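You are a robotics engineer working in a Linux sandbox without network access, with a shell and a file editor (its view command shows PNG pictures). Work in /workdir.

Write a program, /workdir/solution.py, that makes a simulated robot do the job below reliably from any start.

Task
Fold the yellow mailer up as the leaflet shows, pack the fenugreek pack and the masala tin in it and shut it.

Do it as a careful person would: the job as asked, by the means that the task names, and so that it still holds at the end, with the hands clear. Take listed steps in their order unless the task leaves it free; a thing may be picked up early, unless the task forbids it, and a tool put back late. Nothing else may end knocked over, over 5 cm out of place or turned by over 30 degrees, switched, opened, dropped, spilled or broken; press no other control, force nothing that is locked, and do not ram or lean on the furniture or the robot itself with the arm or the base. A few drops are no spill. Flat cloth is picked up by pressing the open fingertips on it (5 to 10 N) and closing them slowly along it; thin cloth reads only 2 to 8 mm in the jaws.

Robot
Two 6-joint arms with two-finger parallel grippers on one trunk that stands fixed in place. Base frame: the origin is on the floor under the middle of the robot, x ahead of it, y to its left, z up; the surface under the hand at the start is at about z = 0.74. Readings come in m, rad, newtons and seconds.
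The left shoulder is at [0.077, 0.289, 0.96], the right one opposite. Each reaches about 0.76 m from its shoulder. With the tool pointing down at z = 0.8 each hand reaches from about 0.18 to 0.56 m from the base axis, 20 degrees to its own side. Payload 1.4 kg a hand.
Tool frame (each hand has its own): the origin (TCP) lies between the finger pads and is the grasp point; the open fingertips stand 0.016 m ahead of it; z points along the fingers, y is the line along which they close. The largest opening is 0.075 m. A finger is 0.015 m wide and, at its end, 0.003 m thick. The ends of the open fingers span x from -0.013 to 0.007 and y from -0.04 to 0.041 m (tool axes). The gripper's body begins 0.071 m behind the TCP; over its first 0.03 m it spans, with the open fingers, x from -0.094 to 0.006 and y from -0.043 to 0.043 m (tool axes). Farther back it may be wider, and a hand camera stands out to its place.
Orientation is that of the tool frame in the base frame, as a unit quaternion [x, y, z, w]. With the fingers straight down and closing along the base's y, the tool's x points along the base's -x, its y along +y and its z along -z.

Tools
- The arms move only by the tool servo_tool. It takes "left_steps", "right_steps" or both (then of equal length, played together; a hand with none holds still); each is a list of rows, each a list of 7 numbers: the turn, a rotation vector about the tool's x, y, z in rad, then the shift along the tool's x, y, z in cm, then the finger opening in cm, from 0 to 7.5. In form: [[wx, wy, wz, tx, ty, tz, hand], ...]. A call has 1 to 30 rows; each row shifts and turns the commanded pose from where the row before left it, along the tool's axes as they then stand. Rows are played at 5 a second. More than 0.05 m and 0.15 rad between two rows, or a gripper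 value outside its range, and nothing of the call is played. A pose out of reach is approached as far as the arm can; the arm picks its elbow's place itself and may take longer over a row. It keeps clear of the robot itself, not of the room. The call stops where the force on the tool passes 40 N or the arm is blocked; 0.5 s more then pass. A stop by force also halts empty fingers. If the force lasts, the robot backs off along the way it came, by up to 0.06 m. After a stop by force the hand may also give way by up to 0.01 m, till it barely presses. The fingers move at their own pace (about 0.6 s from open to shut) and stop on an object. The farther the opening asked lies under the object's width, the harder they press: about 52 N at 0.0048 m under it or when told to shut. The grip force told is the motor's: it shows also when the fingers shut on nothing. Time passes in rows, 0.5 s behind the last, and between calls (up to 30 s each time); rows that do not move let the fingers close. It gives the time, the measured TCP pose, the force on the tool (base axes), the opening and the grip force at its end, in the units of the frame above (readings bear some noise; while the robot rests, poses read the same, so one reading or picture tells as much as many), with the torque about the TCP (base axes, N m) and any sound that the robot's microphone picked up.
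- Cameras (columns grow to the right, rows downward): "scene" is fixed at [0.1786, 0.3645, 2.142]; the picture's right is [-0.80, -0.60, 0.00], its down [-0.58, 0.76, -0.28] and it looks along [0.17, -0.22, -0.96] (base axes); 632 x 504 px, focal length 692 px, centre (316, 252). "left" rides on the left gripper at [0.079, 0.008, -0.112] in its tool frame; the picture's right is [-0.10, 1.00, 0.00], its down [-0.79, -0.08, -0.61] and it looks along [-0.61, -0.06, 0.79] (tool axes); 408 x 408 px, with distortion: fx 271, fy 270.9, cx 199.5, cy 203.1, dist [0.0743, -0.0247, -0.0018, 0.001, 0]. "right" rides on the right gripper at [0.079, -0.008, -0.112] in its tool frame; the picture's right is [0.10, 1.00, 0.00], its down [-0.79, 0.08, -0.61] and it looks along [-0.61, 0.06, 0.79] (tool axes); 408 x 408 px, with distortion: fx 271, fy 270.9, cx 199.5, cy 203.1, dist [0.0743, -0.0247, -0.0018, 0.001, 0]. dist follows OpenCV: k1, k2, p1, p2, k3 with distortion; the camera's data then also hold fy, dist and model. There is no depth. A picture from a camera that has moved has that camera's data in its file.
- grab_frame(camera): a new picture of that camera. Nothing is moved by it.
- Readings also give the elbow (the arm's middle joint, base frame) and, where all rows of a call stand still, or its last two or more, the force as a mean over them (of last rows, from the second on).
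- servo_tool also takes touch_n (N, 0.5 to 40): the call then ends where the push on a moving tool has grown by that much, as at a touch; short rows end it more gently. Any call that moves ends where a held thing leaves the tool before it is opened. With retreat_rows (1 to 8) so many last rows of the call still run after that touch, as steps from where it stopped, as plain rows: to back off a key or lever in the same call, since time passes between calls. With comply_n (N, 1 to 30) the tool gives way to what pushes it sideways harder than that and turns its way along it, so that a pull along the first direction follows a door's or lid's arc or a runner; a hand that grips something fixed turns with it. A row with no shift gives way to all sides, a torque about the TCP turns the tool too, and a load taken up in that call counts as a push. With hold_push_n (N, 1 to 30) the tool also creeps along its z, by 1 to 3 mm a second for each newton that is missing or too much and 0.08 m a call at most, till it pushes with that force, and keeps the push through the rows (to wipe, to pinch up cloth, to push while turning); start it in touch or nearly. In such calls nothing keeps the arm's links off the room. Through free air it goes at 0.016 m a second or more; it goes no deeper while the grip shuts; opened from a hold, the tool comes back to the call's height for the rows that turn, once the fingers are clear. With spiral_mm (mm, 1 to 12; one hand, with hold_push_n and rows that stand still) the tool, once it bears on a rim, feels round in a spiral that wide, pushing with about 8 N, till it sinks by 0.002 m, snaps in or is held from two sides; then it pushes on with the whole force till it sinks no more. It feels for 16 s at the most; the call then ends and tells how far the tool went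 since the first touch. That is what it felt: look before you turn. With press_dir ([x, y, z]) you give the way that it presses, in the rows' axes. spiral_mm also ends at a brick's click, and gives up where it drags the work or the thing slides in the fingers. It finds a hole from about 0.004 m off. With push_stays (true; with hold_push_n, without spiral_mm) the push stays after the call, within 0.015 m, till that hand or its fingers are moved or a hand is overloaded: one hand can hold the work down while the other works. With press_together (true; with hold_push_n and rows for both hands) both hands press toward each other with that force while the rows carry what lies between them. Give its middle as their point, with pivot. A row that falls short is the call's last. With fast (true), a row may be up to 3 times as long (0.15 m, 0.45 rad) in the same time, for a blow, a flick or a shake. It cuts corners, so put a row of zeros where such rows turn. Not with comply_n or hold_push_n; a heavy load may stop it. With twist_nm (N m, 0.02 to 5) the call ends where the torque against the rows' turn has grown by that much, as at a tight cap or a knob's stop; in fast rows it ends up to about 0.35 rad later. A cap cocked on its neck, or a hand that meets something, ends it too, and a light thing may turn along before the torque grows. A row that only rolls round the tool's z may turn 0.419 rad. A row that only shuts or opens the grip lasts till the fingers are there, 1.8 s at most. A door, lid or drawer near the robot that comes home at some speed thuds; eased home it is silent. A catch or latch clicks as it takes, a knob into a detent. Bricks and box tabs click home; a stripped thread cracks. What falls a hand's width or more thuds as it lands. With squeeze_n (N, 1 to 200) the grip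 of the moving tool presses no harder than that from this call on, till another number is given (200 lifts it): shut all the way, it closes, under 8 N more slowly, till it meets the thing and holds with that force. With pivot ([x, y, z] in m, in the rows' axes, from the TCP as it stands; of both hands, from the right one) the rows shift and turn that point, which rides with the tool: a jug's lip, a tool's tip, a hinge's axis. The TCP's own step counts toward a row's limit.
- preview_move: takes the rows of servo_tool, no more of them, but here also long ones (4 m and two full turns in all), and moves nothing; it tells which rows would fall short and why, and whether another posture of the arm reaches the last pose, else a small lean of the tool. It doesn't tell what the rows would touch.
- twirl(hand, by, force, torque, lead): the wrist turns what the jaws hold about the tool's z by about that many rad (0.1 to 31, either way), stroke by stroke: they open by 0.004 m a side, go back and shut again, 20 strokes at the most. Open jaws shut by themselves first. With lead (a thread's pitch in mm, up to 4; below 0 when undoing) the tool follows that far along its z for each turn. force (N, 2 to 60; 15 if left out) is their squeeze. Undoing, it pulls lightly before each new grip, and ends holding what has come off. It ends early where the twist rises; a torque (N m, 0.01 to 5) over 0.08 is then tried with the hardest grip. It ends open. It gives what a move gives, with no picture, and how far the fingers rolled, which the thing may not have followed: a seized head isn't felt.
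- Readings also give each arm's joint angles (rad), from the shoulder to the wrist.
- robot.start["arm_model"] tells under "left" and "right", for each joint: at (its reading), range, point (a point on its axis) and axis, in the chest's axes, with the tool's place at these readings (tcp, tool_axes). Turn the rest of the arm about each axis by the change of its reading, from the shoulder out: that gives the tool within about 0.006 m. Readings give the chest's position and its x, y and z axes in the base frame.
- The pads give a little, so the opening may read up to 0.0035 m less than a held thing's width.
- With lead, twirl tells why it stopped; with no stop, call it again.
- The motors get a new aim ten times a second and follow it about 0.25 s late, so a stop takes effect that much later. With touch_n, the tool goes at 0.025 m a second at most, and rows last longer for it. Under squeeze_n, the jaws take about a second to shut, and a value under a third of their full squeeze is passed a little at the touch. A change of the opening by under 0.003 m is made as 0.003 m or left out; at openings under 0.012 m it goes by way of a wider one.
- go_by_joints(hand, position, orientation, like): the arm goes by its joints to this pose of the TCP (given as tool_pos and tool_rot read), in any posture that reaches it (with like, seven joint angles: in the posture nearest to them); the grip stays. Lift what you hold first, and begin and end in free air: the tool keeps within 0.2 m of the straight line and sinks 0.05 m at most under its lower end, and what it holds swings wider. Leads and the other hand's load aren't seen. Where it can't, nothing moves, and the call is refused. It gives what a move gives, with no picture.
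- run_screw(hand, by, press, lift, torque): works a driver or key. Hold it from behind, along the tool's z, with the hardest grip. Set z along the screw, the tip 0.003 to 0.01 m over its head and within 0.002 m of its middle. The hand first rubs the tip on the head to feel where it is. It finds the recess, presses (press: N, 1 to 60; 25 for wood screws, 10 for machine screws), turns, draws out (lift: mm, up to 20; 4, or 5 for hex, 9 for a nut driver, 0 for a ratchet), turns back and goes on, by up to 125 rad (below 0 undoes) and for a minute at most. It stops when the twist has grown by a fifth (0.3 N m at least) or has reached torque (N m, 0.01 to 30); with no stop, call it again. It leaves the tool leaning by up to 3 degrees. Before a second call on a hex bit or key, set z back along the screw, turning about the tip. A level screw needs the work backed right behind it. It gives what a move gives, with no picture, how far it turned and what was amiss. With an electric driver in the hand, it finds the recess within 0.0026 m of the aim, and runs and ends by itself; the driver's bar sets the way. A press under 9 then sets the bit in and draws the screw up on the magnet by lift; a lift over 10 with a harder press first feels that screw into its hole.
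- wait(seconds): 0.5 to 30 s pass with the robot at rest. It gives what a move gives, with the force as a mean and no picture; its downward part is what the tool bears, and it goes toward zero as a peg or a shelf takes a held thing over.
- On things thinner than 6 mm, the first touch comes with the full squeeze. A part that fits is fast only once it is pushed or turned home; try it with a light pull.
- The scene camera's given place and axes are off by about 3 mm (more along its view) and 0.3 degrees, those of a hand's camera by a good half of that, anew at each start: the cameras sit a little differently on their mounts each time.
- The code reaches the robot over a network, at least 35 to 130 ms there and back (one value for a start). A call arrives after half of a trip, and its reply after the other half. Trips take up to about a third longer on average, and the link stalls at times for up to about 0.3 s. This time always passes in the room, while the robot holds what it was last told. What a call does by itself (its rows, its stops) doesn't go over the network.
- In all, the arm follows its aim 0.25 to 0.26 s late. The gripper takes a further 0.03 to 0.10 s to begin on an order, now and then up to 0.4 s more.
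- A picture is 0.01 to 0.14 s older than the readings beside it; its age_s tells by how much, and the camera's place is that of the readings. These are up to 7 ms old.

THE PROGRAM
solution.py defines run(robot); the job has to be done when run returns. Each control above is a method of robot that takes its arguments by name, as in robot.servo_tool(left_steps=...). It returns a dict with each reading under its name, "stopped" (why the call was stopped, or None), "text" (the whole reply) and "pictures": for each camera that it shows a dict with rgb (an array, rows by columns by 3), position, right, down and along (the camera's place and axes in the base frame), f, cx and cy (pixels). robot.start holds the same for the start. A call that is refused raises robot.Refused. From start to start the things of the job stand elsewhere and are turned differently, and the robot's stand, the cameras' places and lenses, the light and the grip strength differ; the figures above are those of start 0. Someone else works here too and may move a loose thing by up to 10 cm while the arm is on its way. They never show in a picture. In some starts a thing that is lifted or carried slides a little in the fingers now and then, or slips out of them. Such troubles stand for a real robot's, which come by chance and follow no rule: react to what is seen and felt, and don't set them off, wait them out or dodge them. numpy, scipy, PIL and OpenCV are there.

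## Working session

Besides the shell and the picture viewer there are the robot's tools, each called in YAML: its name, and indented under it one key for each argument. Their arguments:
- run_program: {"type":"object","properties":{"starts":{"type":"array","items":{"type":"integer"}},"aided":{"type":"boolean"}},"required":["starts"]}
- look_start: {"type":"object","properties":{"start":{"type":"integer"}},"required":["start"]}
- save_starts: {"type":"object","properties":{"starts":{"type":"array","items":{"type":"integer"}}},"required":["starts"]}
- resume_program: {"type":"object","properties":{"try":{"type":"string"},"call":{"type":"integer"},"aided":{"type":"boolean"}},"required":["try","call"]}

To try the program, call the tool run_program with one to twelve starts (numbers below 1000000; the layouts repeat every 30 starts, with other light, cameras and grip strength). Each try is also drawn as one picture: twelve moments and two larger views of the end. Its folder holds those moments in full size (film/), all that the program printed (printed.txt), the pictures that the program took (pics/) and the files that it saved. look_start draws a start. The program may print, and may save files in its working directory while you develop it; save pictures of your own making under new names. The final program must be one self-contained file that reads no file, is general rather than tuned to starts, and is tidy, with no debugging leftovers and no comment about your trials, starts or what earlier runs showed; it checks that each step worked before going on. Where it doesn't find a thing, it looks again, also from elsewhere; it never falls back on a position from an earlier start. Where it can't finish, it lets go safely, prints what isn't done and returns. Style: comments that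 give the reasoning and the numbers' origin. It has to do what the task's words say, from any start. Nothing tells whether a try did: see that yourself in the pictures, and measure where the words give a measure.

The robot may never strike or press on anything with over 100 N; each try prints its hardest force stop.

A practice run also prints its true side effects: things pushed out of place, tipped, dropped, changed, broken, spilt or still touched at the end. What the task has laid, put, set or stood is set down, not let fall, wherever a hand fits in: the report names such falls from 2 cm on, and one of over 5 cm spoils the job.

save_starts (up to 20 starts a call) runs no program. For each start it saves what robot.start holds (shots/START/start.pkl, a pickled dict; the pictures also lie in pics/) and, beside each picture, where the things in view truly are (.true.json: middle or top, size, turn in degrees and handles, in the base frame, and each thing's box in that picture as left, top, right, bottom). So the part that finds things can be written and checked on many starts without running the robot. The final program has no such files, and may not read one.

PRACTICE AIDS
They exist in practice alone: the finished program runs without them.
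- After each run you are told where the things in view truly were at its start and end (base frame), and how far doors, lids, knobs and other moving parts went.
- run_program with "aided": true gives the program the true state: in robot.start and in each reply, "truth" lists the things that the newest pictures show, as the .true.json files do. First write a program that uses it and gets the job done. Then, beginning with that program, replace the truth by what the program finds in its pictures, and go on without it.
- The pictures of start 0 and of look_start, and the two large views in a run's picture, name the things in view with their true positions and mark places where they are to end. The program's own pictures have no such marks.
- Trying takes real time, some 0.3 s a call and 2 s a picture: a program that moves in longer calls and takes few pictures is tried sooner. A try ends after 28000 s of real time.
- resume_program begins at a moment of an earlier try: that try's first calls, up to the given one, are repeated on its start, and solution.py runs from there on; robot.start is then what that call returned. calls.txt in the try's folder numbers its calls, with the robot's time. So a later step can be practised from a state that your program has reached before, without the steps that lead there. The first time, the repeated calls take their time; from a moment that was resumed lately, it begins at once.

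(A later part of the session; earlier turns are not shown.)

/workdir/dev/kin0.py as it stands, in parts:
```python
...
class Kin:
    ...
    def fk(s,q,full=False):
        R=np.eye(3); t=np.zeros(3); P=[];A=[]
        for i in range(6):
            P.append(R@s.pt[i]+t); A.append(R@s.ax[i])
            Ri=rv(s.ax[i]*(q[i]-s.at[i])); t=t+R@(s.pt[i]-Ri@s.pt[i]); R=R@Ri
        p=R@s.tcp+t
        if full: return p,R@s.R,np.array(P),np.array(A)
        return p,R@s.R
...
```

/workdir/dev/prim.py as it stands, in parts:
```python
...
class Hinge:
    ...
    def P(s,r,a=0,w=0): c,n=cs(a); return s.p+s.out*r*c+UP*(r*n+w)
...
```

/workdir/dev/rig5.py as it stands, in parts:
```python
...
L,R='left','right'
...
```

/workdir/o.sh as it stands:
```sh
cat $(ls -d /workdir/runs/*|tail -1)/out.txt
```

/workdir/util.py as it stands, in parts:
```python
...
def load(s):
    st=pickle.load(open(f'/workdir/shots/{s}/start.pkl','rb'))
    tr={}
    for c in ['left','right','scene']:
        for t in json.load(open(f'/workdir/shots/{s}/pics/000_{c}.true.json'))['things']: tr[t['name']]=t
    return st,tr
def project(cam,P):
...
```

```bash
cd /workdir; cat dev/prim.py dev/e2.py; cat dev/card.py
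```

```text
UP=np.array([0,0,1.])
def cs(a): return np.cos(rad(a)),np.sin(rad(a))
class Hinge:
    "a flat crease worked at one place; c is the way along it on which the camera lies"
    def __init__(s,name,p,out,c,D,pitch):
        s.name=name; s.p=np.array([*p,0.]); s.out=np.array([*out,0.]); s.c=np.array([*c,0.]); s.D=D; s.pitch=pitch; s.sy=np.cross(-UP,s.c)@s.out
    def P(s,r,a=0,w=0): c,n=cs(a); return s.p+s.out*r*c+UP*(r*n+w)
    def R(s,t,pitch=None):
        c,n=cs(t); up=UP*c-s.out*n; c,n=cs(s.pitch if pitch is None else pitch); z=-(up*c+s.c*n); x=s.c*c-up*n
        return np.array([x,np.cross(z,x),z]).T
def W(g,h): return g.last[h+'_gripper_width']*1000
def bite(g,h,H,a0,th=42,F=16):
    edge=H.D*cs(a0)[0]; d=np.clip(68-edge,-3,20); y=-11 if a0<4 else -22; pt=(5,y*H.sy,16); s=-d+37.5+y; R0=H.R(-2.3); dn=(0,0,-F)
    g.mv(h,[(H.P(s,0,45+H.D*cs(a0)[1]),R0,7.5),(H.P(s,0,10),R0)],pt,step=.02,quiet=True); g.look(h); g.mv(h,[(H.P(s,0,7),R0)],quiet=True); g.settle(h,1.5,3)
    g.mv(h,[(H.P(s,0,1.5),R0),(H.P(s,0,1.5),R0,None,(0,0,-3))],hold=1,quiet=True); g.mv(h,[(H.P(s,0,3),R0,None,dn)],hold=0,quiet=True)
    g.grip[h]=(edge-9)/10; g.mv(h,[(H.P(s,0,3),R0,None,dn)],squeeze_n=8)
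    w=(edge+d if g.dry else W(g,h))/2; g.pt[h]=np.array((5,-(w+1)*H.sy,16)); s=(g.at(h)-H.p)@H.out
    if g.dry: s=-d
    for t,sq in((10,9),(th,13 if a0<20 else 9)): g.mv(h,[(H.P(s,0,3.5),H.R(t),None,dn)],rot=.03,hold=0,squeeze_n=sq)
    g.mv(h,[(H.P(s,0,4),H.R(th),7.5,(0,0,-5))],hold=3,quiet=True)
    g.mv(h,[(H.P(s,0,4),H.R(th)),(H.P(s-4,0,25),H.R(th-8)),(H.P(s,0,70),H.R(0))]); g.fix()
def pinch(g,h,H,a0,t,r=42):
    a=90+t; p=H.P(H.D-18,a0); R0=H.R(t); c,n=cs(a); ax=H.out*c+UP*n
    g.mv(h,[(p+ax*45,R0,4.4),(p,R0)],TIP,step=.015,quiet=True)
    g.mv(h,[(H.P(H.D-19,a0+5),R0,1.6),(H.P(H.D-21,a),R0,0,(0,0,-3))],squeeze_n=40,hold=4,step=.005)
def twist(g,h,H,A,F=4,**kw): g.mv(h,[(H.P(H.D-21,a),H.R(a-90),0,(0,0,-F)) for a in A],TIP,**kw)
def letgo(g,h,H,a):
    g.mv(h,[(H.P(H.D-21,a),H.R(a-90),4)],hold=3,quiet=True); g.mv(h,[(H.P(H.D+25,a),H.R(a-90))]); g.fix()
def main(robot):
    g=Rig(robot,(47,58)); h=L; g.fix()
    H=Hinge('FW',(-45,-61.5),(0,-1),(-1,0),63,24)
    bite(g,h,H,25,38); a0=36 if g.dry else g.ang['FW']; H.pitch=38
    pinch(g,h,H,a0,-20)
    def rest():
        twist(g,h,H,(120,100,80),2,quiet=True); g.mv(h,[(H.P(42,80),H.R(-10),5)],hold=3); g.mv(h,[(H.P(42,80),H.R(-10),0)],hold=4,quiet=True)
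    twist(g,h,H,(80,90,100)); twist(g,h,H,(110,120,130,135)); rest()
    twist(g,h,H,(90,100,110,120,130,135)); g.wait(30); rest(); letgo(g,h,H,80); g.wait(20)
import numpy as np, cv2
from kin0 import *
rad=np.radians
def unit(v): v=np.asarray(v,float); return v/np.maximum(np.linalg.norm(v,axis=-1,keepdims=True),1e-12)
def both(h): return h+[(-u,v) for u,v in h[::-1]]
EAR=[(100,66),(153,66),(157,70),(157,106),(133,119),(100,122)]
PAN={'B':(None,None,None,both([(103.2,-61.5),(103.2,61.5)])),
 'FW':('B',(0,-61.5),(0,-1),both([(100,-61.5),(100,-124.5)])),
 'BW':('B',(0,61.5),(0,1),both([(100,61.5),(100,125)])),
 'L':('BW',(0,125),(0,1),both([(92,125),(92,243)])),
 'TF':('L',(0,243),(0,1),both([(87,243),(87,280),(81,294),(67,300)]))}
for n,s in(('R',1),('L',-1)):
    m=lambda P:[(s*u,v) for u,v in P]
    PAN[n+'FE']=('FW',(s*100,-94),(s,0),m([(u,-v) for u,v in EAR])); PAN[n+'BE']=('BW',(s*100,94),(s,0),m(EAR))
    PAN[n+'OW']=('B',(s*103.2,0),(s,0),m([(103.2,-61.5),(166.3,-61.5),(166.3,61.5),(103.2,61.5)]))
    PAN[n+'WT']=(n+'OW',(s*166.3,0),(s,0),m([(166.3,-58.5),(173,-58.5),(173,58.5),(166.3,58.5)]))
    PAN[n+'IW']=(n+'WT',(s*173,0),(s,0),m([(173,-58.5),(235,-56),(235,56),(173,58.5)]))
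    PAN[n+'LW']=('L',(s*92,198),(s,0),m([(92,125),(110,135),(130,156),(146,180),(146,217),(92,236)]))
NAMES=list(PAN)
def ccw(P):
    P=np.array(P,float); e=np.roll(P,-1,0); return P if (P[:,0]*e[:,1]-P[:,1]*e[:,0]).sum()>0 else P[::-1]
POLY={k:ccw(v[3]) for k,v in PAN.items()}
SLOTS=[ccw([(su*94,sv*18),(su*100,sv*18),(su*100,sv*45),(su*94,sv*45)])[::-1] for su in(1,-1) for sv in(1,-1)]
def frames(ang):
    T={}
    for k,(par,p,o,_) in PAN.items():
        if par is None: T[k]=(np.eye(3),np.zeros(3)); continue
        R=rv(np.array([o[1],-o[0],0])*rad(ang.get(k,0))); p=np.array([*p,0.]); Rp,tp=T[par]; T[k]=(Rp@R,tp+Rp@(p-R@p))
    return np.array([T[k][0] for k in NAMES]),np.array([T[k][1] for k in NAMES])
def at(ang,k,u,v,w=0): R,t=frames(ang); i=NAMES.index(k); return R[i]@[u,v,w]+t[i]
def outline(d=4):
    P=[];N=[];I=[]
    for i,poly in [(i,POLY[k]) for i,k in enumerate(NAMES)]+[(0,s) for s in SLOTS]:
        for a,b in zip(poly,np.roll(poly,-1,0)):
            l=np.linalg.norm(b-a); n=int(l/d); t=(b-a)/l
            for f in (np.arange(n)+.5)/n:
                p=a+(b-a)*f
                if NAMES[i]=='FW' and abs(p[0])<12 and p[1]<-100: continue
                if NAMES[i][1:]=='IW' and abs(p[0])>234 and 16<abs(p[1])<47: continue
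                P.append([*p,0]); N.append([t[1],-t[0],0]); I.append(i)
    return np.array(P),np.array(N),np.array(I)
EP,EN,EI=outline()
SIDE={k:(lambda e:(np.c_[e[:,1],-e[:,0]],(np.c_[e[:,1],-e[:,0]]*P).sum(1)))(unit(np.roll(P,-1,0)-P)) for k,P in POLY.items()}
def hits(T,eye,D,grow=0):
    "distance along each ray to each panel, inf where it misses"
    out=np.full((len(D),len(NAMES)),np.inf)
    for i,k in enumerate(NAMES):
        e=(eye-T[1][i])@T[0][i]; d=D@T[0][i]; s=(1.5*np.sign(e[2])-e[2])/np.where(abs(d[:,2])<1e-9,1e-9,d[:,2]); X=e[:2]+d[:,:2]*s[:,None]
        ok=(s>0)&(X@SIDE[k][0].T-SIDE[k][1]<grow).all(1); out[ok,i]=s[ok]
    return out
def project(cam,d):
    z=np.maximum(d[...,2],1e-3); x=d[...,0]/z;y=d[...,1]/z
    if cam.get('dist') is not None:
        k1,k2,p1,p2,k3=cam['dist']; r2=np.minimum(x*x+y*y,1.6); g=1+k1*r2+k2*r2*r2+k3*r2**3
        x,y=x*g+2*p1*x*y+p2*(r2+2*x*x), y*g+p1*(r2+2*y*y)+2*p2*x*y
    return np.stack([cam['f']*x+cam['cx'],cam.get('fy',cam['f'])*y+cam['cy']],-1)
def yellowness(rgb):
    c=cv2.GaussianBlur(rgb.astype(np.float32),(0,0),.6); r,g,b=c[...,0],c[...,1],c[...,2]
    return np.clip((np.minimum(r,g*1.25)-b)/(np.maximum(r,g)*.6+90),0,1)
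def sample(img,q,border=0): q=np.asarray(q,np.float32); return cv2.remap(img,q[...,0],q[...,1],cv2.INTER_LINEAR,borderValue=border)
def fit(cam,model,sig,reach,Y,seen,x=None):
    """model(x) -> (camera axes, camera place, angles) in the box frame; sig: prior spread of x; reach: search widths in px"""
    x=np.zeros(len(sig)) if x is None else np.array(x,float); sig=np.array(sig,float)
    def pix(x,P,I):
        Rc,pc,ang=model(x); R,t=frames(ang); return project(cam,(np.einsum('nij,nj->ni',R[I],P)+t[I]-pc)@Rc)
    for it,r in enumerate(reach):
        if it%2==0:
            Rc,pc,ang=model(x); T=frames(ang); R,t=T[0][EI],T[1][EI]
            side=np.sign(((pc-t)*R[:,:,2]).sum(1)); P=EP+np.outer(side,[0,0,1.5]); X=np.einsum('nij,nj->ni',R,P)+t; D=unit(X-pc)
            N=np.einsum('nij,nj->ni',R,EN); out=unit(np.cross(np.cross(R[:,:,2],N),D)); out*=np.sign((out*N).sum(1))[:,None]
            H=np.minimum(hits(T,pc,unit(D+out*1.2/cam['f'])),hits(T,pc,unit(D+out*3/cam['f']))); H[np.arange(len(H)),EI]=np.inf
            q=project(cam,D@Rc); k=np.isinf(H.min(1))&(D@Rc[:,2]>.6)&(abs((D*R[:,:,2]).sum(1))>.08)
            k[k]=sample(seen,q[k][None])[0]>.9 if k.any() else []
            if k.sum()<8: return x,0,np.zeros(len(NAMES),int),np.zeros(len(NAMES),int),sig,None
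            P,I=P[k],EI[k]; n=unit(project(cam,(D+out*1e-3)[k]@Rc)-q[k])
        q=pix(x,P,I); s=np.arange(-r-1,r+1.1,.5); S=q[:,None]+n[:,None]*s[None,:,None]
        pr=sample(Y,S); v=sample(seen,S)>.9; g=(pr[:,:-4]-pr[:,4:])*v[:,:-4]*v[:,4:]*(pr[:,4:]<.45); sm=s[2:-2]; ii=np.arange(len(q))
        j=np.clip(np.argmax(np.minimum(g,.3+.05*g)*np.exp(-.5*(sm/r)**2),1),1,len(sm)-2)
        for _ in range(2): j=np.clip(j+np.argmax(np.c_[g[ii,j-1],g[ii,j],g[ii,j+1]],1)-1,1,len(sm)-2)
        a,b,c=g[ii,j-1],g[ii,j],g[ii,j+1]; off=sm[j]+.5*np.clip(.5*(a-c)/np.minimum(a-2*b+c,-1e-6),-1,1); ok=b>.12
        J=np.array([((pix(x+d,P,I)-q)*n).sum(1) for d in np.diag(sig*.01)]).T*100; c=max(.6,r/5); dx=np.zeros(len(x))
        for m in(4,2,1,1,1):
            w=ok/(1+((off-J@dx)/c/m)**2)/(c*3)**2; A=J.T@(J*w[:,None])+np.eye(len(x)); dx=np.linalg.solve(A,J.T@(w*off)-x/sig)
        x=x+dx*sig; res=off-J@dx
    good=ok&(abs(res)<1.5)
    return x,good.sum()-.3*(~good).sum(),np.bincount(I[good],minlength=len(NAMES)),np.bincount(I,minlength=len(NAMES)),np.sqrt(np.diag(np.linalg.inv(A)))*sig,(q,good)
SEC=[(16,-2,6,3),(4,-13,6,3.5),(-19,-30,7,7.5),(-43,-46,8,17),(-60,-80,8,24)]
def block(x0,x1,y0,y1,z0,z1): return np.array([(x,y,z) for x in(x0,x1) for y in(y0,y1) for z in(z0,z1)],float)
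def hand_parts(w):
    o=[np.array([(x,s*(w/2+y),z) for z,x0,x1,t in(a,b) for x in(x0,x1) for y in(0,t)],float) for s in(1,-1) for a,b in zip(SEC,SEC[1:])]
    return o+[block(-94,8,-45,45,-101,-60)]
def own_mask(cam,Rm,pm,w):
    m=np.zeros(cam['rgb'].shape[:2],np.uint8)
    for V in hand_parts(w): cv2.fillConvexPoly(m,cv2.convexHull(project(cam,(V-pm)@Rm).round().astype(np.int32)),1)
    m[300:]=1
    return 1-cv2.dilate(m,np.ones((15,15),np.uint8)).astype(np.float32)
```

resume_program:
  try: "047_start19"
  call: 58
  aided: true

```text
start 19: the program ran to its end; ended at 252 s after 28 calls; force stops 0; side effects: none; picture: runs/048_start19/film.png
truly, at the start (base frame, m): yellow mailer middle [0.354, 0.083, 0.741], turned -92.0 degrees; fenugreek pack middle [0.507, -0.314, 0.758], turned -88.0 degrees; yellow mailer inside top [0.358, 0.083, 0.743], turned -92.0 degrees; masala tin middle [0.413, -0.318, 0.758], turned -88.0 degrees; yellow mailer front wall middle [0.261, 0.086, 0.741], turned to 0.0 degrees (shut 90.0, open 0.0); yellow mailer right front ear middle [0.258, -0.042, 0.741], turned to -0.0 degrees (shut 90.0, open 0.0); yellow mailer right outer wall middle [0.35, -0.052, 0.741], turned to 0.0 degrees (shut 90.0, open 0.0); yellow mailer left front ear middle [0.266, 0.213, 0.741], turned to -0.0 degrees (shut 90.0, open 0.0); yellow mailer right inner wall middle [0.348, -0.121, 0.741], turned to 0.0 degrees (shut 90.0, open 0.0); yellow mailer right wall top middle [0.349, -0.087, 0.741], turned to 0.0 degrees (shut 90.0, open 0.0); yellow mailer left outer wall middle [0.358, 0.218, 0.741], turned to 0.0 degrees (shut 90.0, open 0.0); yellow mailer back wall middle [0.447, 0.08, 0.741], turned to -0.0 degrees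 (shut 90.0, open 0.0); bamboo board middle [0.46, -0.316, 0.744], turned -88.0 degrees; yellow mailer right back ear middle [0.442, -0.047, 0.741], turned to 0.0 degrees (shut 90.0, open 0.0); yellow mailer left wall top middle [0.359, 0.253, 0.741], turned to 0.0 degrees (shut 90.0, open 0.0); yellow mailer left back ear middle [0.45, 0.208, 0.741], turned to 0.0 degrees (shut 90.0, open 0.0)
truly, at the end (base frame, m): yellow mailer middle [0.393, 0.07, 0.742], turned -87.0 degrees; fenugreek pack middle [0.507, -0.314, 0.758], turned -88.0 degrees; yellow mailer inside top [0.397, 0.07, 0.743], turned -87.0 degrees; masala tin middle [0.413, -0.318, 0.758], turned -88.0 degrees; yellow mailer front wall middle [0.326, 0.067, 0.772], turned to 79.4 degrees (shut 90.0, open 0.0); yellow mailer left front ear middle [0.319, 0.194, 0.771], turned to -0.8 degrees (shut 90.0, open 0.0); yellow mailer left outer wall middle [0.386, 0.205, 0.742], turned to 0.0 degrees (shut 90.0, open 0.0); yellow mailer right front ear middle [0.333, -0.061, 0.771], turned to -0.8 degrees (shut 90.0, open 0.0); yellow mailer right inner wall middle [0.405, -0.134, 0.742], turned to 0.0 degrees (shut 90.0, open 0.0); yellow mailer right wall top middle [0.403, -0.099, 0.741], turned to 0.0 degrees (shut 90.0, open 0.0); yellow mailer left wall top middle [0.384, 0.24, 0.742], turned to -0.0 degrees (shut 90.0, open 0.0); yellow mailer right outer wall middle [0.401, -0.065, 0.742], turned to -0.0 degrees (shut 90.0, open 0.0); yellow mailer left inner wall middle [0.382, 0.274, 0.742], turned to -0.0 degrees (shut 90.0, open 0.0); yellow mailer back wall middle [0.486, 0.075, 0.742], turned to -0.0 degrees (shut 90.0, open 0.0); yellow mailer left back ear middle [0.478, 0.202, 0.742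], turned to 0.0 degrees (shut 90.0, open 0.0); bamboo board middle [0.46, -0.316, 0.744], turned -88.0 degrees
truly, parts that move: yellow mailer front wall turns from 90 (shut) to 0 (open) degrees: 0 at the start, 0 to 134.7 on the way, 79.4 at the end; yellow mailer right front ear turns from 90 (shut) to 0 (open) degrees: -0 at the start, -0.8 to -0 on the way, -0.8 at the end; yellow mailer right outer wall turns from 90 (shut) to 0 (open) degrees: 0 at the start, 0 to 0.1 on the way, -0 at the end; yellow mailer left front ear turns from 90 (shut) to 0 (open) degrees: -0 at the start, -0.8 to -0 on the way, -0.8 at the end; yellow mailer right inner wall turns from 90 (shut) to 0 (open) degrees: 0 at the start, 0 to 0 on the way, 0 at the end; yellow mailer right wall top turns from 90 (shut) to 0 (open) degrees: 0 at the start, 0 to 0 on the way, 0 at the end; yellow mailer left outer wall turns from 90 (shut) to 0 (open) degrees: 0 at the start, 0 to 0 on the way, 0 at the end; yellow mailer back wall turns from 90 (shut) to 0 (open) degrees: -0 at the start, -0 to 0.1 on the way, -0 at the end
```

```bash
sh /workdir/o.sh
```

```text
look l [-0.9  0.2 -0.6 -0.6  0.9  0.2] sd [0.4 0.2 0.1 0.3 0.2 0.5] 85/112
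64 settle [5.3, 3.8, 2.6, 0.5] [ 44.322 -66.022   6.99 ]
67 l 49 -71 1.2 r -1 1 0 F -2 -1 22 M 5 -0 -14 w62 | B -0 -3 1 1 FW=27
68 l 49 -54 2.3 r 2 1 -1 F -1 -2 17 M 72 4 -3 w48 | B -0 -3 -0 1 FW=53
69 l 47 -53 1.7 r 2 0 -1 F -2 -2 18 M 47 11 -3 w48 | B -0 -3 -0 1 FW=81
71 l 47 -61 69.0 r -0 -0 0 F 1 4 -0 M 1 -1 -7 w75 | B -0 -3 1 1 FW=39
73 l 43 -69 44.6 r 2 -1 -1 F -1 -1 1 M 21 -6 2 w3 | B 1 9 -0 0 FW=67
74 l 39 -39 49.5 r 3 -2 -0 F -1 -3 10 M 14 19 11 w3 | B 6 18 -0 0 FW=96
75 l 39 -21 39.8 r 1 -2 2 F 0 -1 9 M -2 10 0 w3 | B 5 9 -0 1 FW=134
77 l 40 -66 50.2 r 1 -1 0 F -2 -3 1 M -4 1 0 w50 | B 4 -9 1 0 FW=69
79 l 36 -21 42.1 r 1 -3 2 F -0 -0 8 M -4 1 1 w2 | B 7 7 -0 1 FW=134
80 wait FW=135
82 l 39 -68 50.4 r 0 -1 -0 F -1 -2 2 M -6 1 5 w50 | B 7 -2 1 0 FW=80
85 l 44 -73 90.5 r 1 -0 0 F -0 -0 -2 M 5 -6 -7 w40 | B 7 4 1 0 FW=79
86 wait FW=79
```

```bash
cd /workdir; ls runs/048_start19 runs/048_start19/film; cat dev/geo.py; cat dev/kin0.py; cat dev/show.py; cat dev/dry.py
```

```text
runs/048_start19:
calls.txt
film
film.png
log.pkl
out.txt
pics
printed.txt
solution.py
st

runs/048_start19/film:
00_122s.png
01_129s.png
02_136s.png
03_146s.png
04_158s.png
05_169s.png
06_169s.png
07_179s.png
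08_190s.png
09_221s.png
10_252s.png
11_252s.png
# offline geometry: card, hand and arm models in the box frame (mm)
import numpy as np, cv2, pickle
from kin0 import *
from scipy.spatial import ConvexHull, cKDTree
np.set_printoptions(precision=1,suppress=True,linewidth=170)
rad=np.radians
D0=np.array([[0,-1,0],[-1,0,0],[0,0,-1.]]).T
MI=np.diag([-1.,1,1]); MT=np.diag([1.,-1,1])
def O(yaw=0,pitch=0,tilt=0,lift=0): return Rx(rad(lift))@Rz(rad(yaw))@Ry(rad(tilt))@Rx(rad(pitch))@D0
def sym(h): return h+[(-u,v) for u,v in h[::-1]]
EAR=[(100,66),(153,66),(157,70),(157,106),(133,119),(100,122)]
PAN={'B':(None,None,None,sym([(103,-61.5),(103,61.5)])),
 'FW':('B',(0,-61.5),(-1,0),sym([(100,-61.5),(100,-124.5)])),
 'BW':('B',(0,61.5),(1,0),sym([(100,61.5),(100,125)])),
 'L':('BW',(0,125),(1,0),sym([(92,125),(92,243)])),
 'TF':('L',(0,243),(1,0),sym([(87,243),(87,280),(81,294),(67,300)]))}
for n,s in(('R',1),('L',-1)):
    m=lambda P:[(s*u,v) for u,v in P]
    PAN[n+'FE']=('FW',(s*100,0),(0,-s),m([(u,-v) for u,v in EAR])); PAN[n+'BE']=('BW',(s*100,0),(0,-s),m(EAR))
    PAN[n+'OW']=('B',(s*103.2,0),(0,-s),m([(103.2,-61.5),(166.3,-61.5),(166.3,61.5),(103.2,61.5)]))
    PAN[n+'WT']=(n+'OW',(s*166.3,0),(0,-s),m([(166.3,-58.5),(173,-58.5),(173,58.5),(166.3,58.5)]))
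    PAN[n+'IW']=(n+'WT',(s*173,0),(0,-s),m([(173,-58.5),(235,-56),(235,56),(173,58.5)]))
    PAN[n+'LW']=('L',(s*92,0),(0,-s),m([(92,125),(110,135),(130,156),(146,180),(146,217),(92,236)]))
def frames(ang):
    T={}
    for k,(par,p,a,_) in PAN.items():
        if par is None: T[k]=(np.eye(3),np.zeros(3)); continue
        R=rv(np.r_[a,0]*rad(ang.get(k,0))); p=np.r_[p,0]; Rp,tp=T[par]; T[k]=(Rp@R,tp+Rp@(p-R@p))
    return T
def at(ang,k,u,v,w=0): R,t=frames(ang)[k]; return R@[u,v,w]+t
def pdist(k,T,X):
    R,t=T[k]; Y=(X-t)@R; P=np.array(PAN[k][3],float); e=np.roll(P,-1,0)-P; d=Y[:,None,:2]-P
    s=np.clip((d*e).sum(2)/(e*e).sum(1),0,1); dd=np.linalg.norm(d-s[...,None]*e,axis=2).min(1)
    c=d[...,0]*e[:,1]-d[...,1]*e[:,0]; ins=(c>=0).all(1)|(c<=0).all(1)
    return np.hypot(np.where(ins,0,dd),Y[:,2])-1.5
SEC=[(16,-2,6,3),(4,-13,6,3.5),(-19,-30,7,7.5),(-43,-46,8,17),(-60,-80,8,24)]
def box(x0,x1,y0,y1,z0,z1): return np.array([(x,y,z) for x in(x0,x1) for y in(y0,y1) for z in(z0,z1)],float)
def cyl(c,r,z0,z1): return np.array([(c+r*np.cos(a),r*np.sin(a),z) for a in np.arange(8)*np.pi/4 for z in(z0,z1)])
def pieces(g):
    o={}
    for s in(1,-1):
        for i,(a,b) in enumerate(zip(SEC,SEC[1:])):
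            o[f'f{"+" if s>0 else "-"}{i}']=np.array([(x,s*(g*5+y),z) for z,x0,x1,t in(a,b) for x in(x0,x1) for y in(0,t)],float)
    o['rail']=box(-94,8,-45,45,-101,-60); o['motor']=cyl(-44,32,-100,-195); o['cam']=box(68,100,-22,22,-136,-104); o['stalk']=box(-14,70,-8,8,-130,-115)
    return o
_c={}
def cloud(g):
    if g not in _c:
        X=[];N=[]
        for k,V in pieces(g).items():
            d=2.5 if k[0]=='f' else 6
            for tri in V[ConvexHull(V).simplices]:
                n=int(np.linalg.norm(tri-np.roll(tri,1,0),axis=1).max()/d)+1
                W=np.array([(i,j,n-i-j) for i in range(n+1) for j in range(n+1-i)])/n; P=W@tri
                X.append(P); N+=[k]*len(P)
        X=np.vstack(X); N=np.array(N); _,i=np.unique(np.round(X/np.where(np.char.startswith(N,'f'),2,5)[:,None]),axis=0,return_index=True); _c[g]=X[i],N[i]
    return _c[g]
def mirror(p,R,pt): return MI@p,MI@R@MT,MT@pt
def hand(p,R,g,pt):
    X,N=cloud(g); return (X-pt)@R.T+p,N
def clear(H,ang,lim=10):
    X,N=H; T=frames(ang); o=[]
    for k in PAN:
        d=pdist(k,T,X); i=d.argmin()
        if d[i]<lim: o.append(f'{k}:{N[i]}={d[i]:.0f}')
    nf=~np.char.startswith(N,'f'); i=X[nf,2].argmin()
    if X[nf,2][i]<30: o.append(f'table:{N[nf][i]}={X[nf,2][i]:.0f}')
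    return ' '.join(o)
_st=pickle.load(open('/workdir/shots/19/start.pkl','rb'))
KIN={h:Kin(_st['arm_model'][h],np.array([0,0,.96])) for h in('left','right')}
def joints(h,p,R,pt,pose,q0=None):
    K=KIN[h]; Rb=Rz(rad(pose[2])); P=np.r_[pose[:2],.7415]+Rb@(p-R@pt)/1000
    if q0 is None:
        q0=K.at.copy(); d=P[:2]-K.pt[0][:2]; az=np.arctan2(d[1],d[0]); q0[0]=az
        x=(Rb@R)[:,0]; q0[5]=np.angle(np.exp(1j*(az-np.arctan2(-x[1],-x[0]))))
    q,e=K.ik(P,Rb@R,q0); m=np.minimum(q-K.rng[:,0],K.rng[:,1]-q)
    return q,(m.min() if e<1e-3 else -9),m.argmin()+1,K.fk(q,True)[2]
def skel(P):
    t=np.linspace(0,1,12)[:,None]; return np.vstack([P[i]+(P[i+1]-P[i])*t for i in(2,3,4)])
def armgap(PL,PR): return cKDTree(skel(PL)).query(skel(PR))[0].min()*1000
def draw(ang,hands,views=((0,0),(90,0),(0,90)),sc=.8,size=(420,330),c=(0,30,90)):
    T=frames(ang); F=[]
    for k in PAN:
        R,t=T[k]; F.append((np.c_[PAN[k][3],np.zeros(len(PAN[k][3]))]@R.T+t,(40,190,230)))
    for p,R,g,pt in hands:
        for V in pieces(g).values():
            V=(V-pt)@R.T+p
            for s in ConvexHull(V).simplices: F.append((V[s],(120,110,110)))
    ims=[]
    for az,el in views:
        Rv=Rx(rad(el))@Rz(rad(-az)); W,H=size; im=np.full((H,W,3),255,np.uint8); zb=np.full((H,W),1e9); yy,xx=np.mgrid[:H,:W]
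        for V,col in F:
            V=(V-c)@Rv.T; q=np.c_[W/2+V[:,0]*sc,H/2-V[:,2]*sc]; n=np.cross(V[1]-V[0],V[2]-V[0]); n/=np.linalg.norm(n)+1e-9
            m=np.zeros((H,W),np.uint8); cv2.fillPoly(m,[q.round().astype(np.int32)],1)
            z=np.clip(V[0,1]-(n[0]*((xx-W/2)/sc-V[0,0])+n[2]*((H/2-yy)/sc-V[0,2]))/(n[1] if abs(n[1])>1e-3 else 1e-3),V[:,1].min(),V[:,1].max())
            k=(m>0)&(z<zb); zb[k]=z[k]; im[k]=np.array(col)*(.55+.45*abs(n@[.3,.8,.52]))
            if col[0]==40: cv2.polylines(im,[q.round().astype(np.int32)],True,(0,70,140),1)
        ims.append(im)
    return np.hstack(ims)
POSES=[(.36,.05,-90),(.36,.17,-90),(.40,.17,-90),(.35,.26,-90),(.40,.33,-90)]
def check(title,steps,poses=POSES,pic=None,lim=10):
    "steps: (ang,{hand:(p,R,g,pt)})"
    print('==',title); ims=[]; Q={}
    for i,(ang,hs) in enumerate(steps):
        o=[]; H={h:hand(*v) for h,v in hs.items()}
        for h,v in hs.items():
            if i and h in steps[i-1][1] and v is steps[i-1][1][h] and ang is steps[i-1][0]: continue
            o.append(h[0]+'['+clear(H[h],ang,lim)+']')
        gap=[]; bad=[]
        for j,ps in enumerate(poses):
            J={h:joints(h,v[0],v[1],v[3],ps) for h,v in hs.items()}
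            for h,x in J.items():
                if x[1]<.1: bad.append(f'{j}{h[0]}'+(f'J{x[2]}={x[1]:.2f}' if x[1]>-9 else 'far'))
                v=hs[h]; X=(H[h][0]@Rz(rad(ps[2])).T)/1000+[ps[0],ps[1],.7415]; xm=min(X[:,0].min(),x[3][3:,0].min()-.04)
                if xm<.145: bad.append(f'{j}{h[0]}x={xm:.3f}')
            if len(J)==2: gap.append(armgap(J['left'][3],J['right'][3]))
        if gap: o.append('gap %.0f/%.0f'%(min(gap),cKDTree(H['left'][0]).query(H['right'][0][::3])[0].min()))
        print(i,*o,*bad)
        if pic and i in pic: ims.append(draw(ang,hs.values()))
    if ims: cv2.imwrite('/workdir/v/a.png',np.vstack(ims))
TIP=np.array([2,0,16.])
def Rh(p,o,g=0,pt=TIP): return (np.array(p,float),O(*o),g,np.array(pt,float))
def Lh(p,o,g=0,pt=TIP):
    p,R,pt=mirror(np.array(p,float),O(*o),np.array(pt,float)); return (p,R,g,pt)
OUTER=(2,-37.5,16)
P1=[(.31,.22,-85),(.35,.08,-90),(.36,.2,-85),(.42,.2,-85),(.42,.05,-90)]
def arc(c,r,a): return (c+r*np.cos(rad(a)),r*np.sin(rad(a)))
def margin(v,angs,skip=(),tipz=-5):
    "smallest clearance of a hand to the card in these states; the fingertips may touch the panels in skip"
    p,R,g,pt=v; X0,N=cloud(g); X0=X0[::3]; N=N[::3]; X=(X0-pt)@R.T+p; far=X0[:,2]<tipz; m=X[~np.char.startswith(N,'f'),2].min()-5
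    for ang in angs:
        T=frames(ang)
        for k in PAN:
            m=min(m,pdist(k,T,X[X0[:,2]<-30] if k in skip else X).min())
    return m
def ikm(h,v,poses=P1):
    o=[]
    for ps in poses:
        q,m,_,P=joints(h,v[0],v[1],v[3],ps); o.append(min(m if m>-9 else -1,(P[3:,0].min()-.17)*5))
    return min(o)
import numpy as np
from scipy.spatial.transform import Rotation as Rot
def rv(v):
    v=np.asarray(v,float); a=np.linalg.norm(v)
    if a<1e-12: return np.eye(3)
    k=v/a; K=np.array([[0,-k[2],k[1]],[k[2],0,-k[0]],[-k[1],k[0],0]])
    return np.eye(3)+np.sin(a)*K+(1-np.cos(a))*K@K
def logR(R): return Rot.from_matrix(R).as_rotvec()
def Rz(a): return rv([0,0,a])
def Ry(a): return rv([0,a,0])
def Rx(a): return rv([a,0,0])
DOWN=np.diag([-1.,1.,-1.])
J6=[0,1,3,4,5,6]
class Kin:
    def __init__(s,m,chest):
        s.at=np.array(m['at'])[J6]; s.rng=np.array(m['range'])[J6]
        s.pt=np.array(m['point'])[J6]+chest; ax=np.array(m['axis'])[J6]; s.ax=ax/np.linalg.norm(ax,axis=1)[:,None]
        s.tcp=np.array(m['tcp'])+chest; s.R=Rot.from_matrix(np.array(m['tool_axes']).T).as_matrix()
    def fk(s,q,full=False):
        R=np.eye(3); t=np.zeros(3); P=[];A=[]
        for i in range(6):
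            P.append(R@s.pt[i]+t); A.append(R@s.ax[i])
            Ri=rv(s.ax[i]*(q[i]-s.at[i])); t=t+R@(s.pt[i]-Ri@s.pt[i]); R=R@Ri
        p=R@s.tcp+t
        if full: return p,R@s.R,np.array(P),np.array(A)
        return p,R@s.R
    def jac(s,q):
        p,R,P,A=s.fk(q,True)
        return p,R,np.vstack([np.cross(A,p-P).T,A.T])
    def ik(s,p,R,q0,clip=False):
        q=np.array(q0,float)
        for i in range(40):
            pc,Rc,J=s.jac(q); e=np.r_[p-pc,logR(R@Rc.T)]
            if np.abs(e).max()<1e-5: break
            d=np.linalg.solve(J.T@J+1e-4*np.eye(6),J.T@e); d*=min(1,0.4/np.abs(d).max()); q+=d
        return q,np.abs(e).max()
import sys,pickle,glob,cv2,numpy as np
# usage: show.py run idx... [-c x0,y0,x1,y1] [-s scale] [-n cols]
a=sys.argv[1:]; crop=None; sc=1; nc=4
for f in ('-c','-s','-n'):
    if f in a:
        i=a.index(f); v=a[i+1]; del a[i:i+2]
        if f=='-c': crop=list(map(int,v.split(',')))
        if f=='-s': sc=float(v)
        if f=='-n': nc=int(v)
d=sorted(glob.glob('/workdir/runs/*'))[-1] if a[0]=='-' else glob.glob(f'/workdir/runs/{int(a[0]):03d}_*')[0]
LOG=pickle.load(open(d+'/log.pkl','rb'))[1]
ims=[]
for i in (map(int,a[1:]) if len(a)>1 else range(len(LOG))):
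    tag,c,rd,r=LOG[i][:4]; im=r['pictures'][c]['rgb'][...,::-1]
    if c=='scene':
        sys.path.insert(0,'/workdir'); from util import project
        tr={t['name']:t for t in r.get('truth',[])}
        p=tr['yellow mailer']['centre'] if 'yellow mailer' in tr else [.38,.1,.74]
        q=project(r['pictures'][c],np.array(p)+[0,0,.03]); f=r['pictures'][c]['f']/np.linalg.norm(np.array(p)-r['pictures'][c]['position'])
        k=408/(f*.56); im=cv2.warpAffine(im,np.array([[k,0,204-k*q[0]],[0,k,204-k*q[1]]]),(408,408),flags=cv2.INTER_CUBIC)
    if crop: im=im[crop[1]:crop[3],crop[0]:crop[2]]
    im=cv2.resize(im,None,fx=sc,fy=sc,interpolation=cv2.INTER_CUBIC); im=(255*(im/255.)**.8).astype(np.uint8)
    cv2.putText(im,f'{i} {c[0]} {tag}',(4,16),0,.55,(0,0,255),2); ims.append(im)
while len(ims)%nc and len(ims)>nc: ims.append(ims[0]*0)
cv2.imwrite('/workdir/v/a.png',np.vstack([np.hstack(ims[k:k+nc]) for k in range(0,len(ims),nc)]))
import sys,os,json,pickle,runpy
os.makedirs('/tmp/dry',exist_ok=True); os.chdir('/tmp/dry'); sys.path.insert(0,'/workdir')
from util import load
G=runpy.run_path('/workdir/solution.py'); Rig=G['Rig']; np=G['np']
st,tr=load(int(sys.argv[1]) if len(sys.argv)>1 else 19); st['truth']=list(tr.values()) if isinstance(tr,dict) else tr
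class Rb: start=st; Refused=Exception
T=[0]
def play(s,rows,**kw): T[0]+=max(map(len,rows.values()))*.2+.9; return s.last
Rig.play=play; Rig.shot=lambda *a,**k:None; Rig.wait=lambda *a:None; Rig.cal=lambda *a:None; Rig.save=lambda *a:None; Rig.qm=lambda s,h:s.qd[h] if h in getattr(s,'qd',{}) else np.array(st[h+'_joint angles'])[G['J6']]
Rig.read=lambda s,h:s.K[h].fk(s.qd[h]); Rig.dry=True
G['main'](Rb()); print('dry ok %.0f s'%T[0])
```

View /workdir/runs/048_start19/film.png

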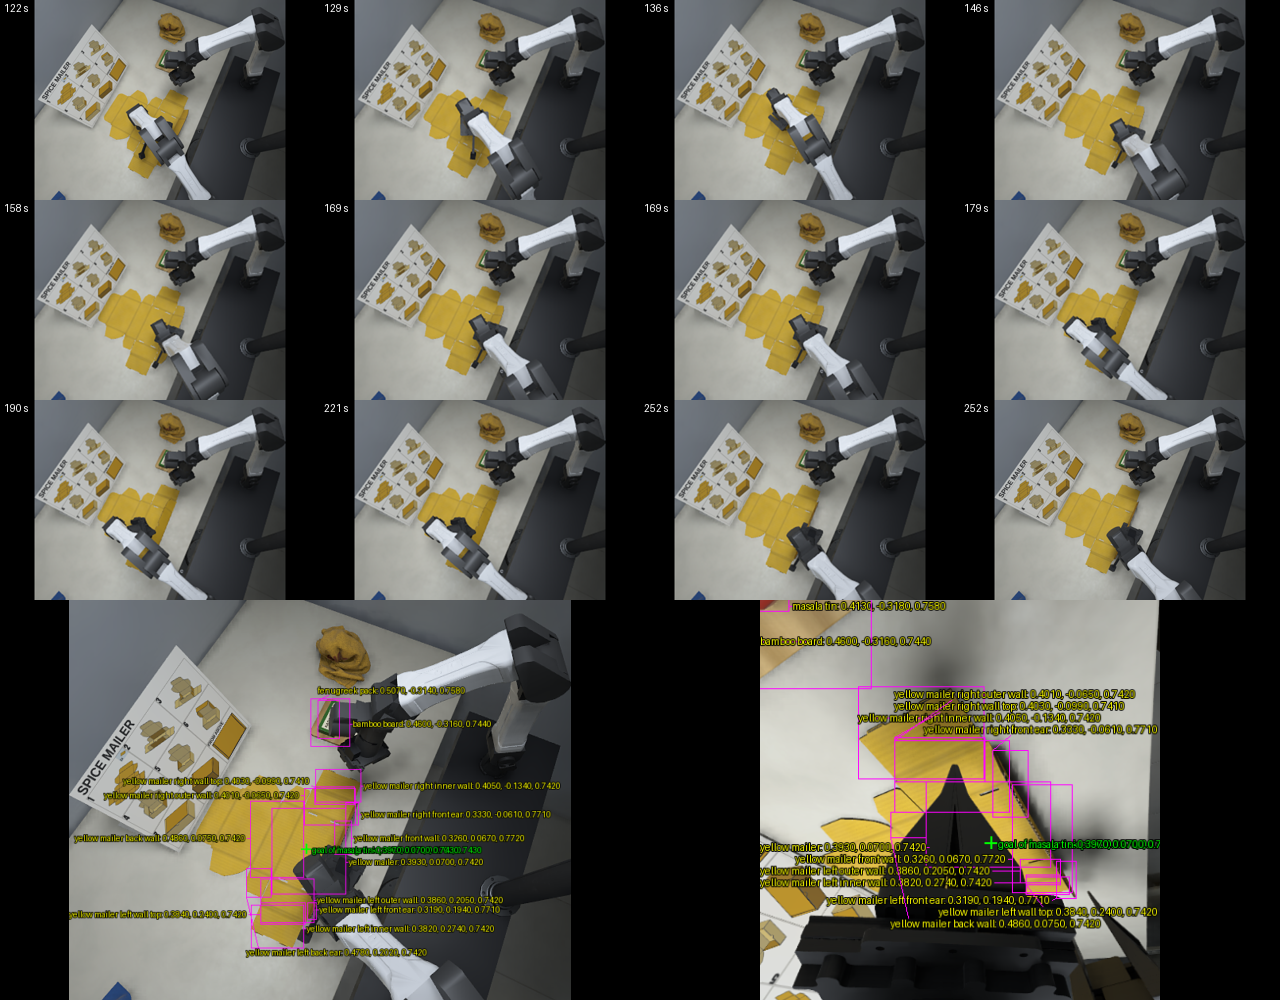

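```bash
cd /workdir/dev; cat vis0.py; python3 -c "
from geo import *
np.set_printoptions(precision=4,suppress=True,linewidth=170)
import pickle
for s in (19,3):
  st=pickle.load(open('/workdir/shots/%d/start.pkl'%s,'rb'))
  for h in ('left','right')[:1+(s==19)]:
    K=Kin(st['arm_model'][h],np.array([0,0,.96])); p,R,P,A=K.fk(np.zeros(6),True); print(h,p,R.round(3).tolist()); print(np.c_[P,A,K.rng])
"; tail -5 ../runs/048_start19/calls.txt | cut -c1-150
```

```text
import numpy as np, cv2
from kin0 import *
from scipy.optimize import least_squares
half=[(0,-114.5),(7,-117.5),(10,-124.5),(100,-124.5),(100,-122),(133,-119),(157,-106),(157,-70),(153,-66),(103,-66),(103,-61.5),(166.5,-61.5),(166.5,-58.5),(235,-56),(235,56),(166.5,58.5),(166.5,61.5),(103,61.5),(103,66),(153,66),(157,70),(157,106),(133,119),(100,122),(100,125),(92,125),(110,135),(130,156),(146,180),(146,217),(92,236),(92,243),(87,243),(87,280),(81,294),(67,300),(0,300)]
OUT=np.array(half+[(-u,v) for u,v in half[-2:0:-1]])/1000
SL=[np.array([(su*94,sv*18),(su*100,sv*18),(su*100,sv*45),(su*94,sv*45)][::(-1 if su*sv>0 else 1)])/1000 for su in (1,-1) for sv in (1,-1)]
def samples(polys,d=0.004):
    P=[];N=[];I=[]
    for k,poly in enumerate(polys):
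        for i in range(len(poly)):
            a,b=poly[i],poly[(i+1)%len(poly)]; L=np.linalg.norm(b-a)
            if L<0.006: continue
            n=max(1,int(L/d)); t=(b-a)/L
            for f in (np.arange(n)+.5)/n: P.append(a+(b-a)*f); N.append([t[1],-t[0]]); I.append((k,i))
    return np.array(P),np.array(N),np.array(I)
def proj(cam,Rc,pc,P):
    d=(P-pc)@Rc; z=np.maximum(d[...,2],1e-3); x=d[...,0]/z;y=d[...,1]/z
    if cam.get('dist') is not None:
        k1,k2,p1,p2,k3=cam['dist']; r2=np.minimum(x*x+y*y,1.6)
        g=1+k1*r2+k2*r2*r2+k3*r2**3
        x,y=x*g+2*p1*x*y+p2*(r2+2*x*x), y*g+p1*(r2+2*y*y)+2*p2*x*y
    return np.stack([cam['f']*x+cam['cx'],cam.get('fy',cam['f'])*y+cam['cy']],-1)
def campose(cam): return Rot.from_matrix(np.array([cam['right'],cam['down'],cam['along']]).T).as_matrix(),np.array(cam['position'])
def fit_flat(cam,Rb,pb,ranges=(40,30,20,12,8,5,4,3,3),vmax=1):
    Rc,pc=campose(cam); rgb=cv2.GaussianBlur(cam['rgb'].astype(np.float32),(0,0),0.7)
    Y=(np.minimum(rgb[...,0],rgb[...,1]*1.15)-rgb[...,2]); V=rgb.max(2)
    dark=cv2.dilate(cv2.morphologyEx((V<75).astype(np.uint8),cv2.MORPH_OPEN,np.ones((7,7),np.uint8)),np.ones((7,7),np.uint8)).astype(np.float32)
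    P,N,I=samples([OUT]+SL); k=P[:,1]<vmax; P,N,I=P[k],N[k],I[k]; P3=np.c_[P,np.full(len(P),.0015)]@Rb.T+pb; N3=np.c_[N,np.zeros(len(P))]@Rb.T
    H,W=Y.shape
    for r in ranges:
        q=proj(cam,Rc,pc,P3); t=proj(cam,Rc,pc,P3+np.cross([0,0,1],N3)*1e-3)-q; t/=np.linalg.norm(t,axis=1)[:,None]+1e-9
        n=np.c_[t[:,1],-t[:,0]]; o=proj(cam,Rc,pc,P3+N3*1e-3)-q; sc=(n*o).sum(1); n*=np.sign(sc)[:,None]
        s=np.arange(-r-1,r+1.1,.5); S=(q[:,None]+n[:,None]*s[None,:,None]).astype(np.float32)
        pr=cv2.remap(Y,S[...,0],S[...,1],cv2.INTER_LINEAR,borderMode=cv2.BORDER_REPLICATE); dk=cv2.remap(dark,S[...,0],S[...,1],cv2.INTER_NEAREST,borderValue=1)
        g=(pr[:,:-4]-pr[:,4:])*(dk[:,2:-2]<.5); sm=s[2:-2]
        k=np.argmax(g*np.exp(-.5*(sm/r/1.2)**2),1); k=np.clip(k,1,len(sm)-2); ii=np.arange(len(k))
        a,b,c=g[ii,k-1],g[ii,k],g[ii,k+1]; off=sm[k]+.5*np.clip(.5*(a-c)/(a-2*b+c-1e-6),-1,1)
        ok=(b>18)&(q[:,0]>2)&(q[:,0]<W-3)&(q[:,1]>2)&(q[:,1]<H-3)&(dk[:,len(s)//2]<.5)
        tg=q+n*off[:,None]
        f=lambda x:((proj(cam,rv(x[:3])@Rc,pc+x[3:],P3[ok])-tg[ok])*n[ok]).sum(1)
        x=least_squares(lambda x:np.r_[f(x),x[:3]*r*4,x[3:]*r*30],np.zeros(6),loss='cauchy',f_scale=max(.7,r/5)).x
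        Rc=rv(x[:3])@Rc; pc=pc+x[3:]
    res=f(x)
    return Rc,pc,res,I[ok],-res/np.abs(sc[ok]),tg[ok]
def apex(cam,q):
    V=cam['rgb'].astype(np.float32)[...,:2].mean(2); x,y=np.round(q).astype(int); k=4
    w=cv2.resize(V[y-16:y+24,x-16:x+16],None,fx=k,fy=k,interpolation=cv2.INTER_CUBIC)
    lo,hi=np.percentile(w,3),np.median(w[:20]); 
    if hi-lo<50: return None
    m=(w<(lo+hi)/2).astype(np.uint8); m=cv2.morphologyEx(m,cv2.MORPH_OPEN,np.ones((7,7),np.uint8)); n,lab=cv2.connectedComponents(m)
    b=np.bincount(lab[-1],minlength=2)[1:].argmax()+1; r,c=np.nonzero(lab==b)
    if len(r)==0 or r.min()<2: return None
    s=r<r.min()+4*k
    return np.array([x-16+(c[s].mean()+.5)/k-.5,y-16+(r.min())/k-.5])
def mount(r,h,cam):
    p=np.array(r[h+'_tool_pos']); R=Rot.from_quat(r[h+'_tool_rot']).as_matrix(); Rc,pc=campose(cam); Rm=R.T@Rc; pm=R.T@(pc-p); w=r[h+'_gripper_width']/2+.0015
    P=np.array([(.0065,s*w,.0153) for s in(-1,1)]); A=[apex(cam,q) for q in proj(cam,Rm,pm,P)]
    if any(a is None for a in A): return pm,None,None
    x=least_squares(lambda x:(proj(cam,Rm,pm+x,P)-A).ravel(),np.zeros(3)); return pm,x.x*1000,np.abs(x.fun).max()
left [0.064  0.1337 1.5429] [[1.0, 0.0, -0.0], [-0.0, 0.0, -1.0], [-0.0, 1.0, 0.0]]
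[[ 0.06    0.3     0.9191  0.      0.     -1.     -2.5831  3.0194]
 [ 0.08    0.2999  0.96    0.      1.      0.     -1.5359  2.0595]
 [ 0.08    0.3     1.224   0.      1.      0.      0.0349  3.0543]
 [ 0.02    0.2999  1.4689  0.      1.     -0.     -1.5359  1.5359]
 [-0.0194  0.3001  1.5429 -1.      0.0001  0.0001  0.0349  3.1067]
 [ 0.02    0.2647  1.5429  0.0001  1.     -0.     -2.0595  2.0595]]
right [ 0.0641 -0.1337  1.543 ] [[1.0, 0.0, -0.0], [0.0, -0.0, 1.0], [0.0, -1.0, -0.0]]
[[ 0.06   -0.3     0.9191  0.      0.      1.     -2.5831  3.0194]
 [ 0.08   -0.3     0.96   -0.0001  1.      0.     -1.5359  2.0595]
 [ 0.08   -0.3     1.224  -0.0001  1.     -0.      0.0349  3.0543]
 [ 0.0201 -0.3     1.469  -0.0001  1.     -0.     -1.5359  1.5359]
 [-0.0195 -0.3     1.543   1.      0.0001  0.      0.0349  3.1067]
 [ 0.0201 -0.2648  1.543  -0.0001  1.     -0.     -2.0595  2.0595]]
left [0.0641 0.1337 1.543 ] [[1.0, 0.0, 0.0], [0.0, -0.0, -1.0], [-0.0, 1.0, -0.0]]
[[ 0.06    0.3     0.9191  0.      0.     -1.     -2.5831  3.0194]
 [ 0.08    0.3     0.96   -0.0001  1.      0.     -1.5359  2.0595]
 [ 0.08    0.3     1.224  -0.0001  1.     -0.      0.0349  3.0543]
 [ 0.0201  0.2999  1.4691 -0.0001  1.      0.     -1.5359  1.5359]
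 [-0.0194  0.3     1.5431 -1.     -0.0001  0.      0.0349  3.1067]
 [ 0.0201  0.2647  1.5431 -0.0001  1.      0.0001 -2.0595  2.0595]]
82 225.1 s servo_tool
83 228.1 s servo_tool
84 229.7 s servo_tool
85 231.1 s servo_tool
86 251.7 s wait
```

```bash
cd /workdir; cat util.py dev/lay.py; python3 -c "
from util import *
import numpy as np,cv2
ims=[]
for s in range(30):
    st,tr=load(s); cam=st['pictures']['scene']
    xs=np.arange(.80,.10,-.0035); ys=np.arange(.62,-.46,-.0035); X,Y=np.meshgrid(xs,ys,indexing='ij'); P=np.stack([X,Y,X*0+.741],-1)
    q=project(cam,P.reshape(-1,3)).reshape(X.shape+(2,)).astype(np.float32); im=cv2.remap(cam['rgb'][...,::-1].copy(),q[...,0],q[...,1],cv2.INTER_AREA)
    for x in(.2,.3,.4,.5,.6): im[int((.8-x)/.0035),::6]=(0,0,255)
    for y in(0,.3): im[::6,int((.62-y)/.0035)]=(255,0,0)
    cv2.putText(im,str(s),(4,18),0,.6,(0,0,255),2); ims.append(im)
cv2.imwrite('v/a.png',np.vstack([np.hstack(ims[k:k+5]) for k in range(0,30,5)]))
"
```

```text
import json,pickle,cv2,numpy as np
def load(s):
    st=pickle.load(open(f'/workdir/shots/{s}/start.pkl','rb'))
    tr={}
    for c in ['left','right','scene']:
        for t in json.load(open(f'/workdir/shots/{s}/pics/000_{c}.true.json'))['things']: tr[t['name']]=t
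    return st,tr
def project(cam,P):
    P=np.asarray(P,float); d=P-np.array(cam['position'])
    x=d@np.array(cam['right']); y=d@np.array(cam['down']); z=d@np.array(cam['along'])
    x=x/z;y=y/z
    if cam.get('dist') is not None:
        k1,k2,p1,p2,k3=cam['dist']; r2=x*x+y*y
        g=1+k1*r2+k2*r2*r2+k3*r2**3
        x,y=x*g+2*p1*x*y+p2*(r2+2*x*x), y*g+p1*(r2+2*y*y)+2*p2*x*y
    return np.stack([cam['f']*x+cam['cx'],cam.get('fy',cam['f'])*y+cam['cy']],-1)
def boxframe(tr):
    a=np.array(tr['yellow mailer left inner wall']['pivot'])-np.array(tr['yellow mailer right inner wall']['pivot']) if 'yellow mailer left inner wall' in tr and 'yellow mailer right inner wall' in tr else None
    yaw=np.radians(tr['yellow mailer']['yaw']) if a is None else np.arctan2(-a[1],-a[0])
    c=np.array(tr['yellow mailer']['centre'])
    return c,yaw
def rectify(cam,c,yaw,z,xr=(-.27,.27),yr=(-.16,.34),res=0.0005,rgb=None):
    u=np.arange(xr[0],xr[1],res); v=np.arange(yr[1],yr[0],-res)
    U,V=np.meshgrid(u,v)
    P=np.stack([c[0]+U*np.cos(yaw)-V*np.sin(yaw),c[1]+U*np.sin(yaw)+V*np.cos(yaw),U*0+z],-1)
    q=project(cam,P).astype(np.float32)
    return cv2.remap(cam['rgb'] if rgb is None else rgb,q[...,0],q[...,1],cv2.INTER_CUBIC)
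import sys; sys.path.insert(0,'/workdir')
from util import *
from vis0 import OUT
ims=[]
for s in range(30):
    st,tr=load(s); b=tr.get('yellow mailer'); bd=tr.get('bamboo board')
    if s==0: print([k for k in tr if 'mailer' not in k])
    print(s,b and (b['centre'][:2],b['yaw']),bd and (bd['centre'][:2],bd['yaw']),[ (k[:8],tr[k]['centre'][:2],tr[k].get('yaw')) for k in tr if 'mailer' not in k and 'board' not in k and 'pack' not in k and 'tin' not in k])
    cam=st['pictures']['scene']
    im=rectify(cam,[0,0],-np.pi/2,.74,xr=(-.75,.55),yr=(0.0,.95),res=.004)
    im=np.ascontiguousarray(im[...,::-1]); P=lambda x,y:(int((-y+.75)/.004),int((.95-x)/.004))
    for y in(.3,-.3): cv2.circle(im,P(.06,y),int(.55/.004),(0,0,255),1)
    cv2.putText(im,str(s),(4,20),0,.7,(0,0,255),2); ims.append(im)
cv2.imwrite('/workdir/v/a.png',np.vstack([np.hstack(ims[k:k+6]) for k in range(0,30,6)]))
```

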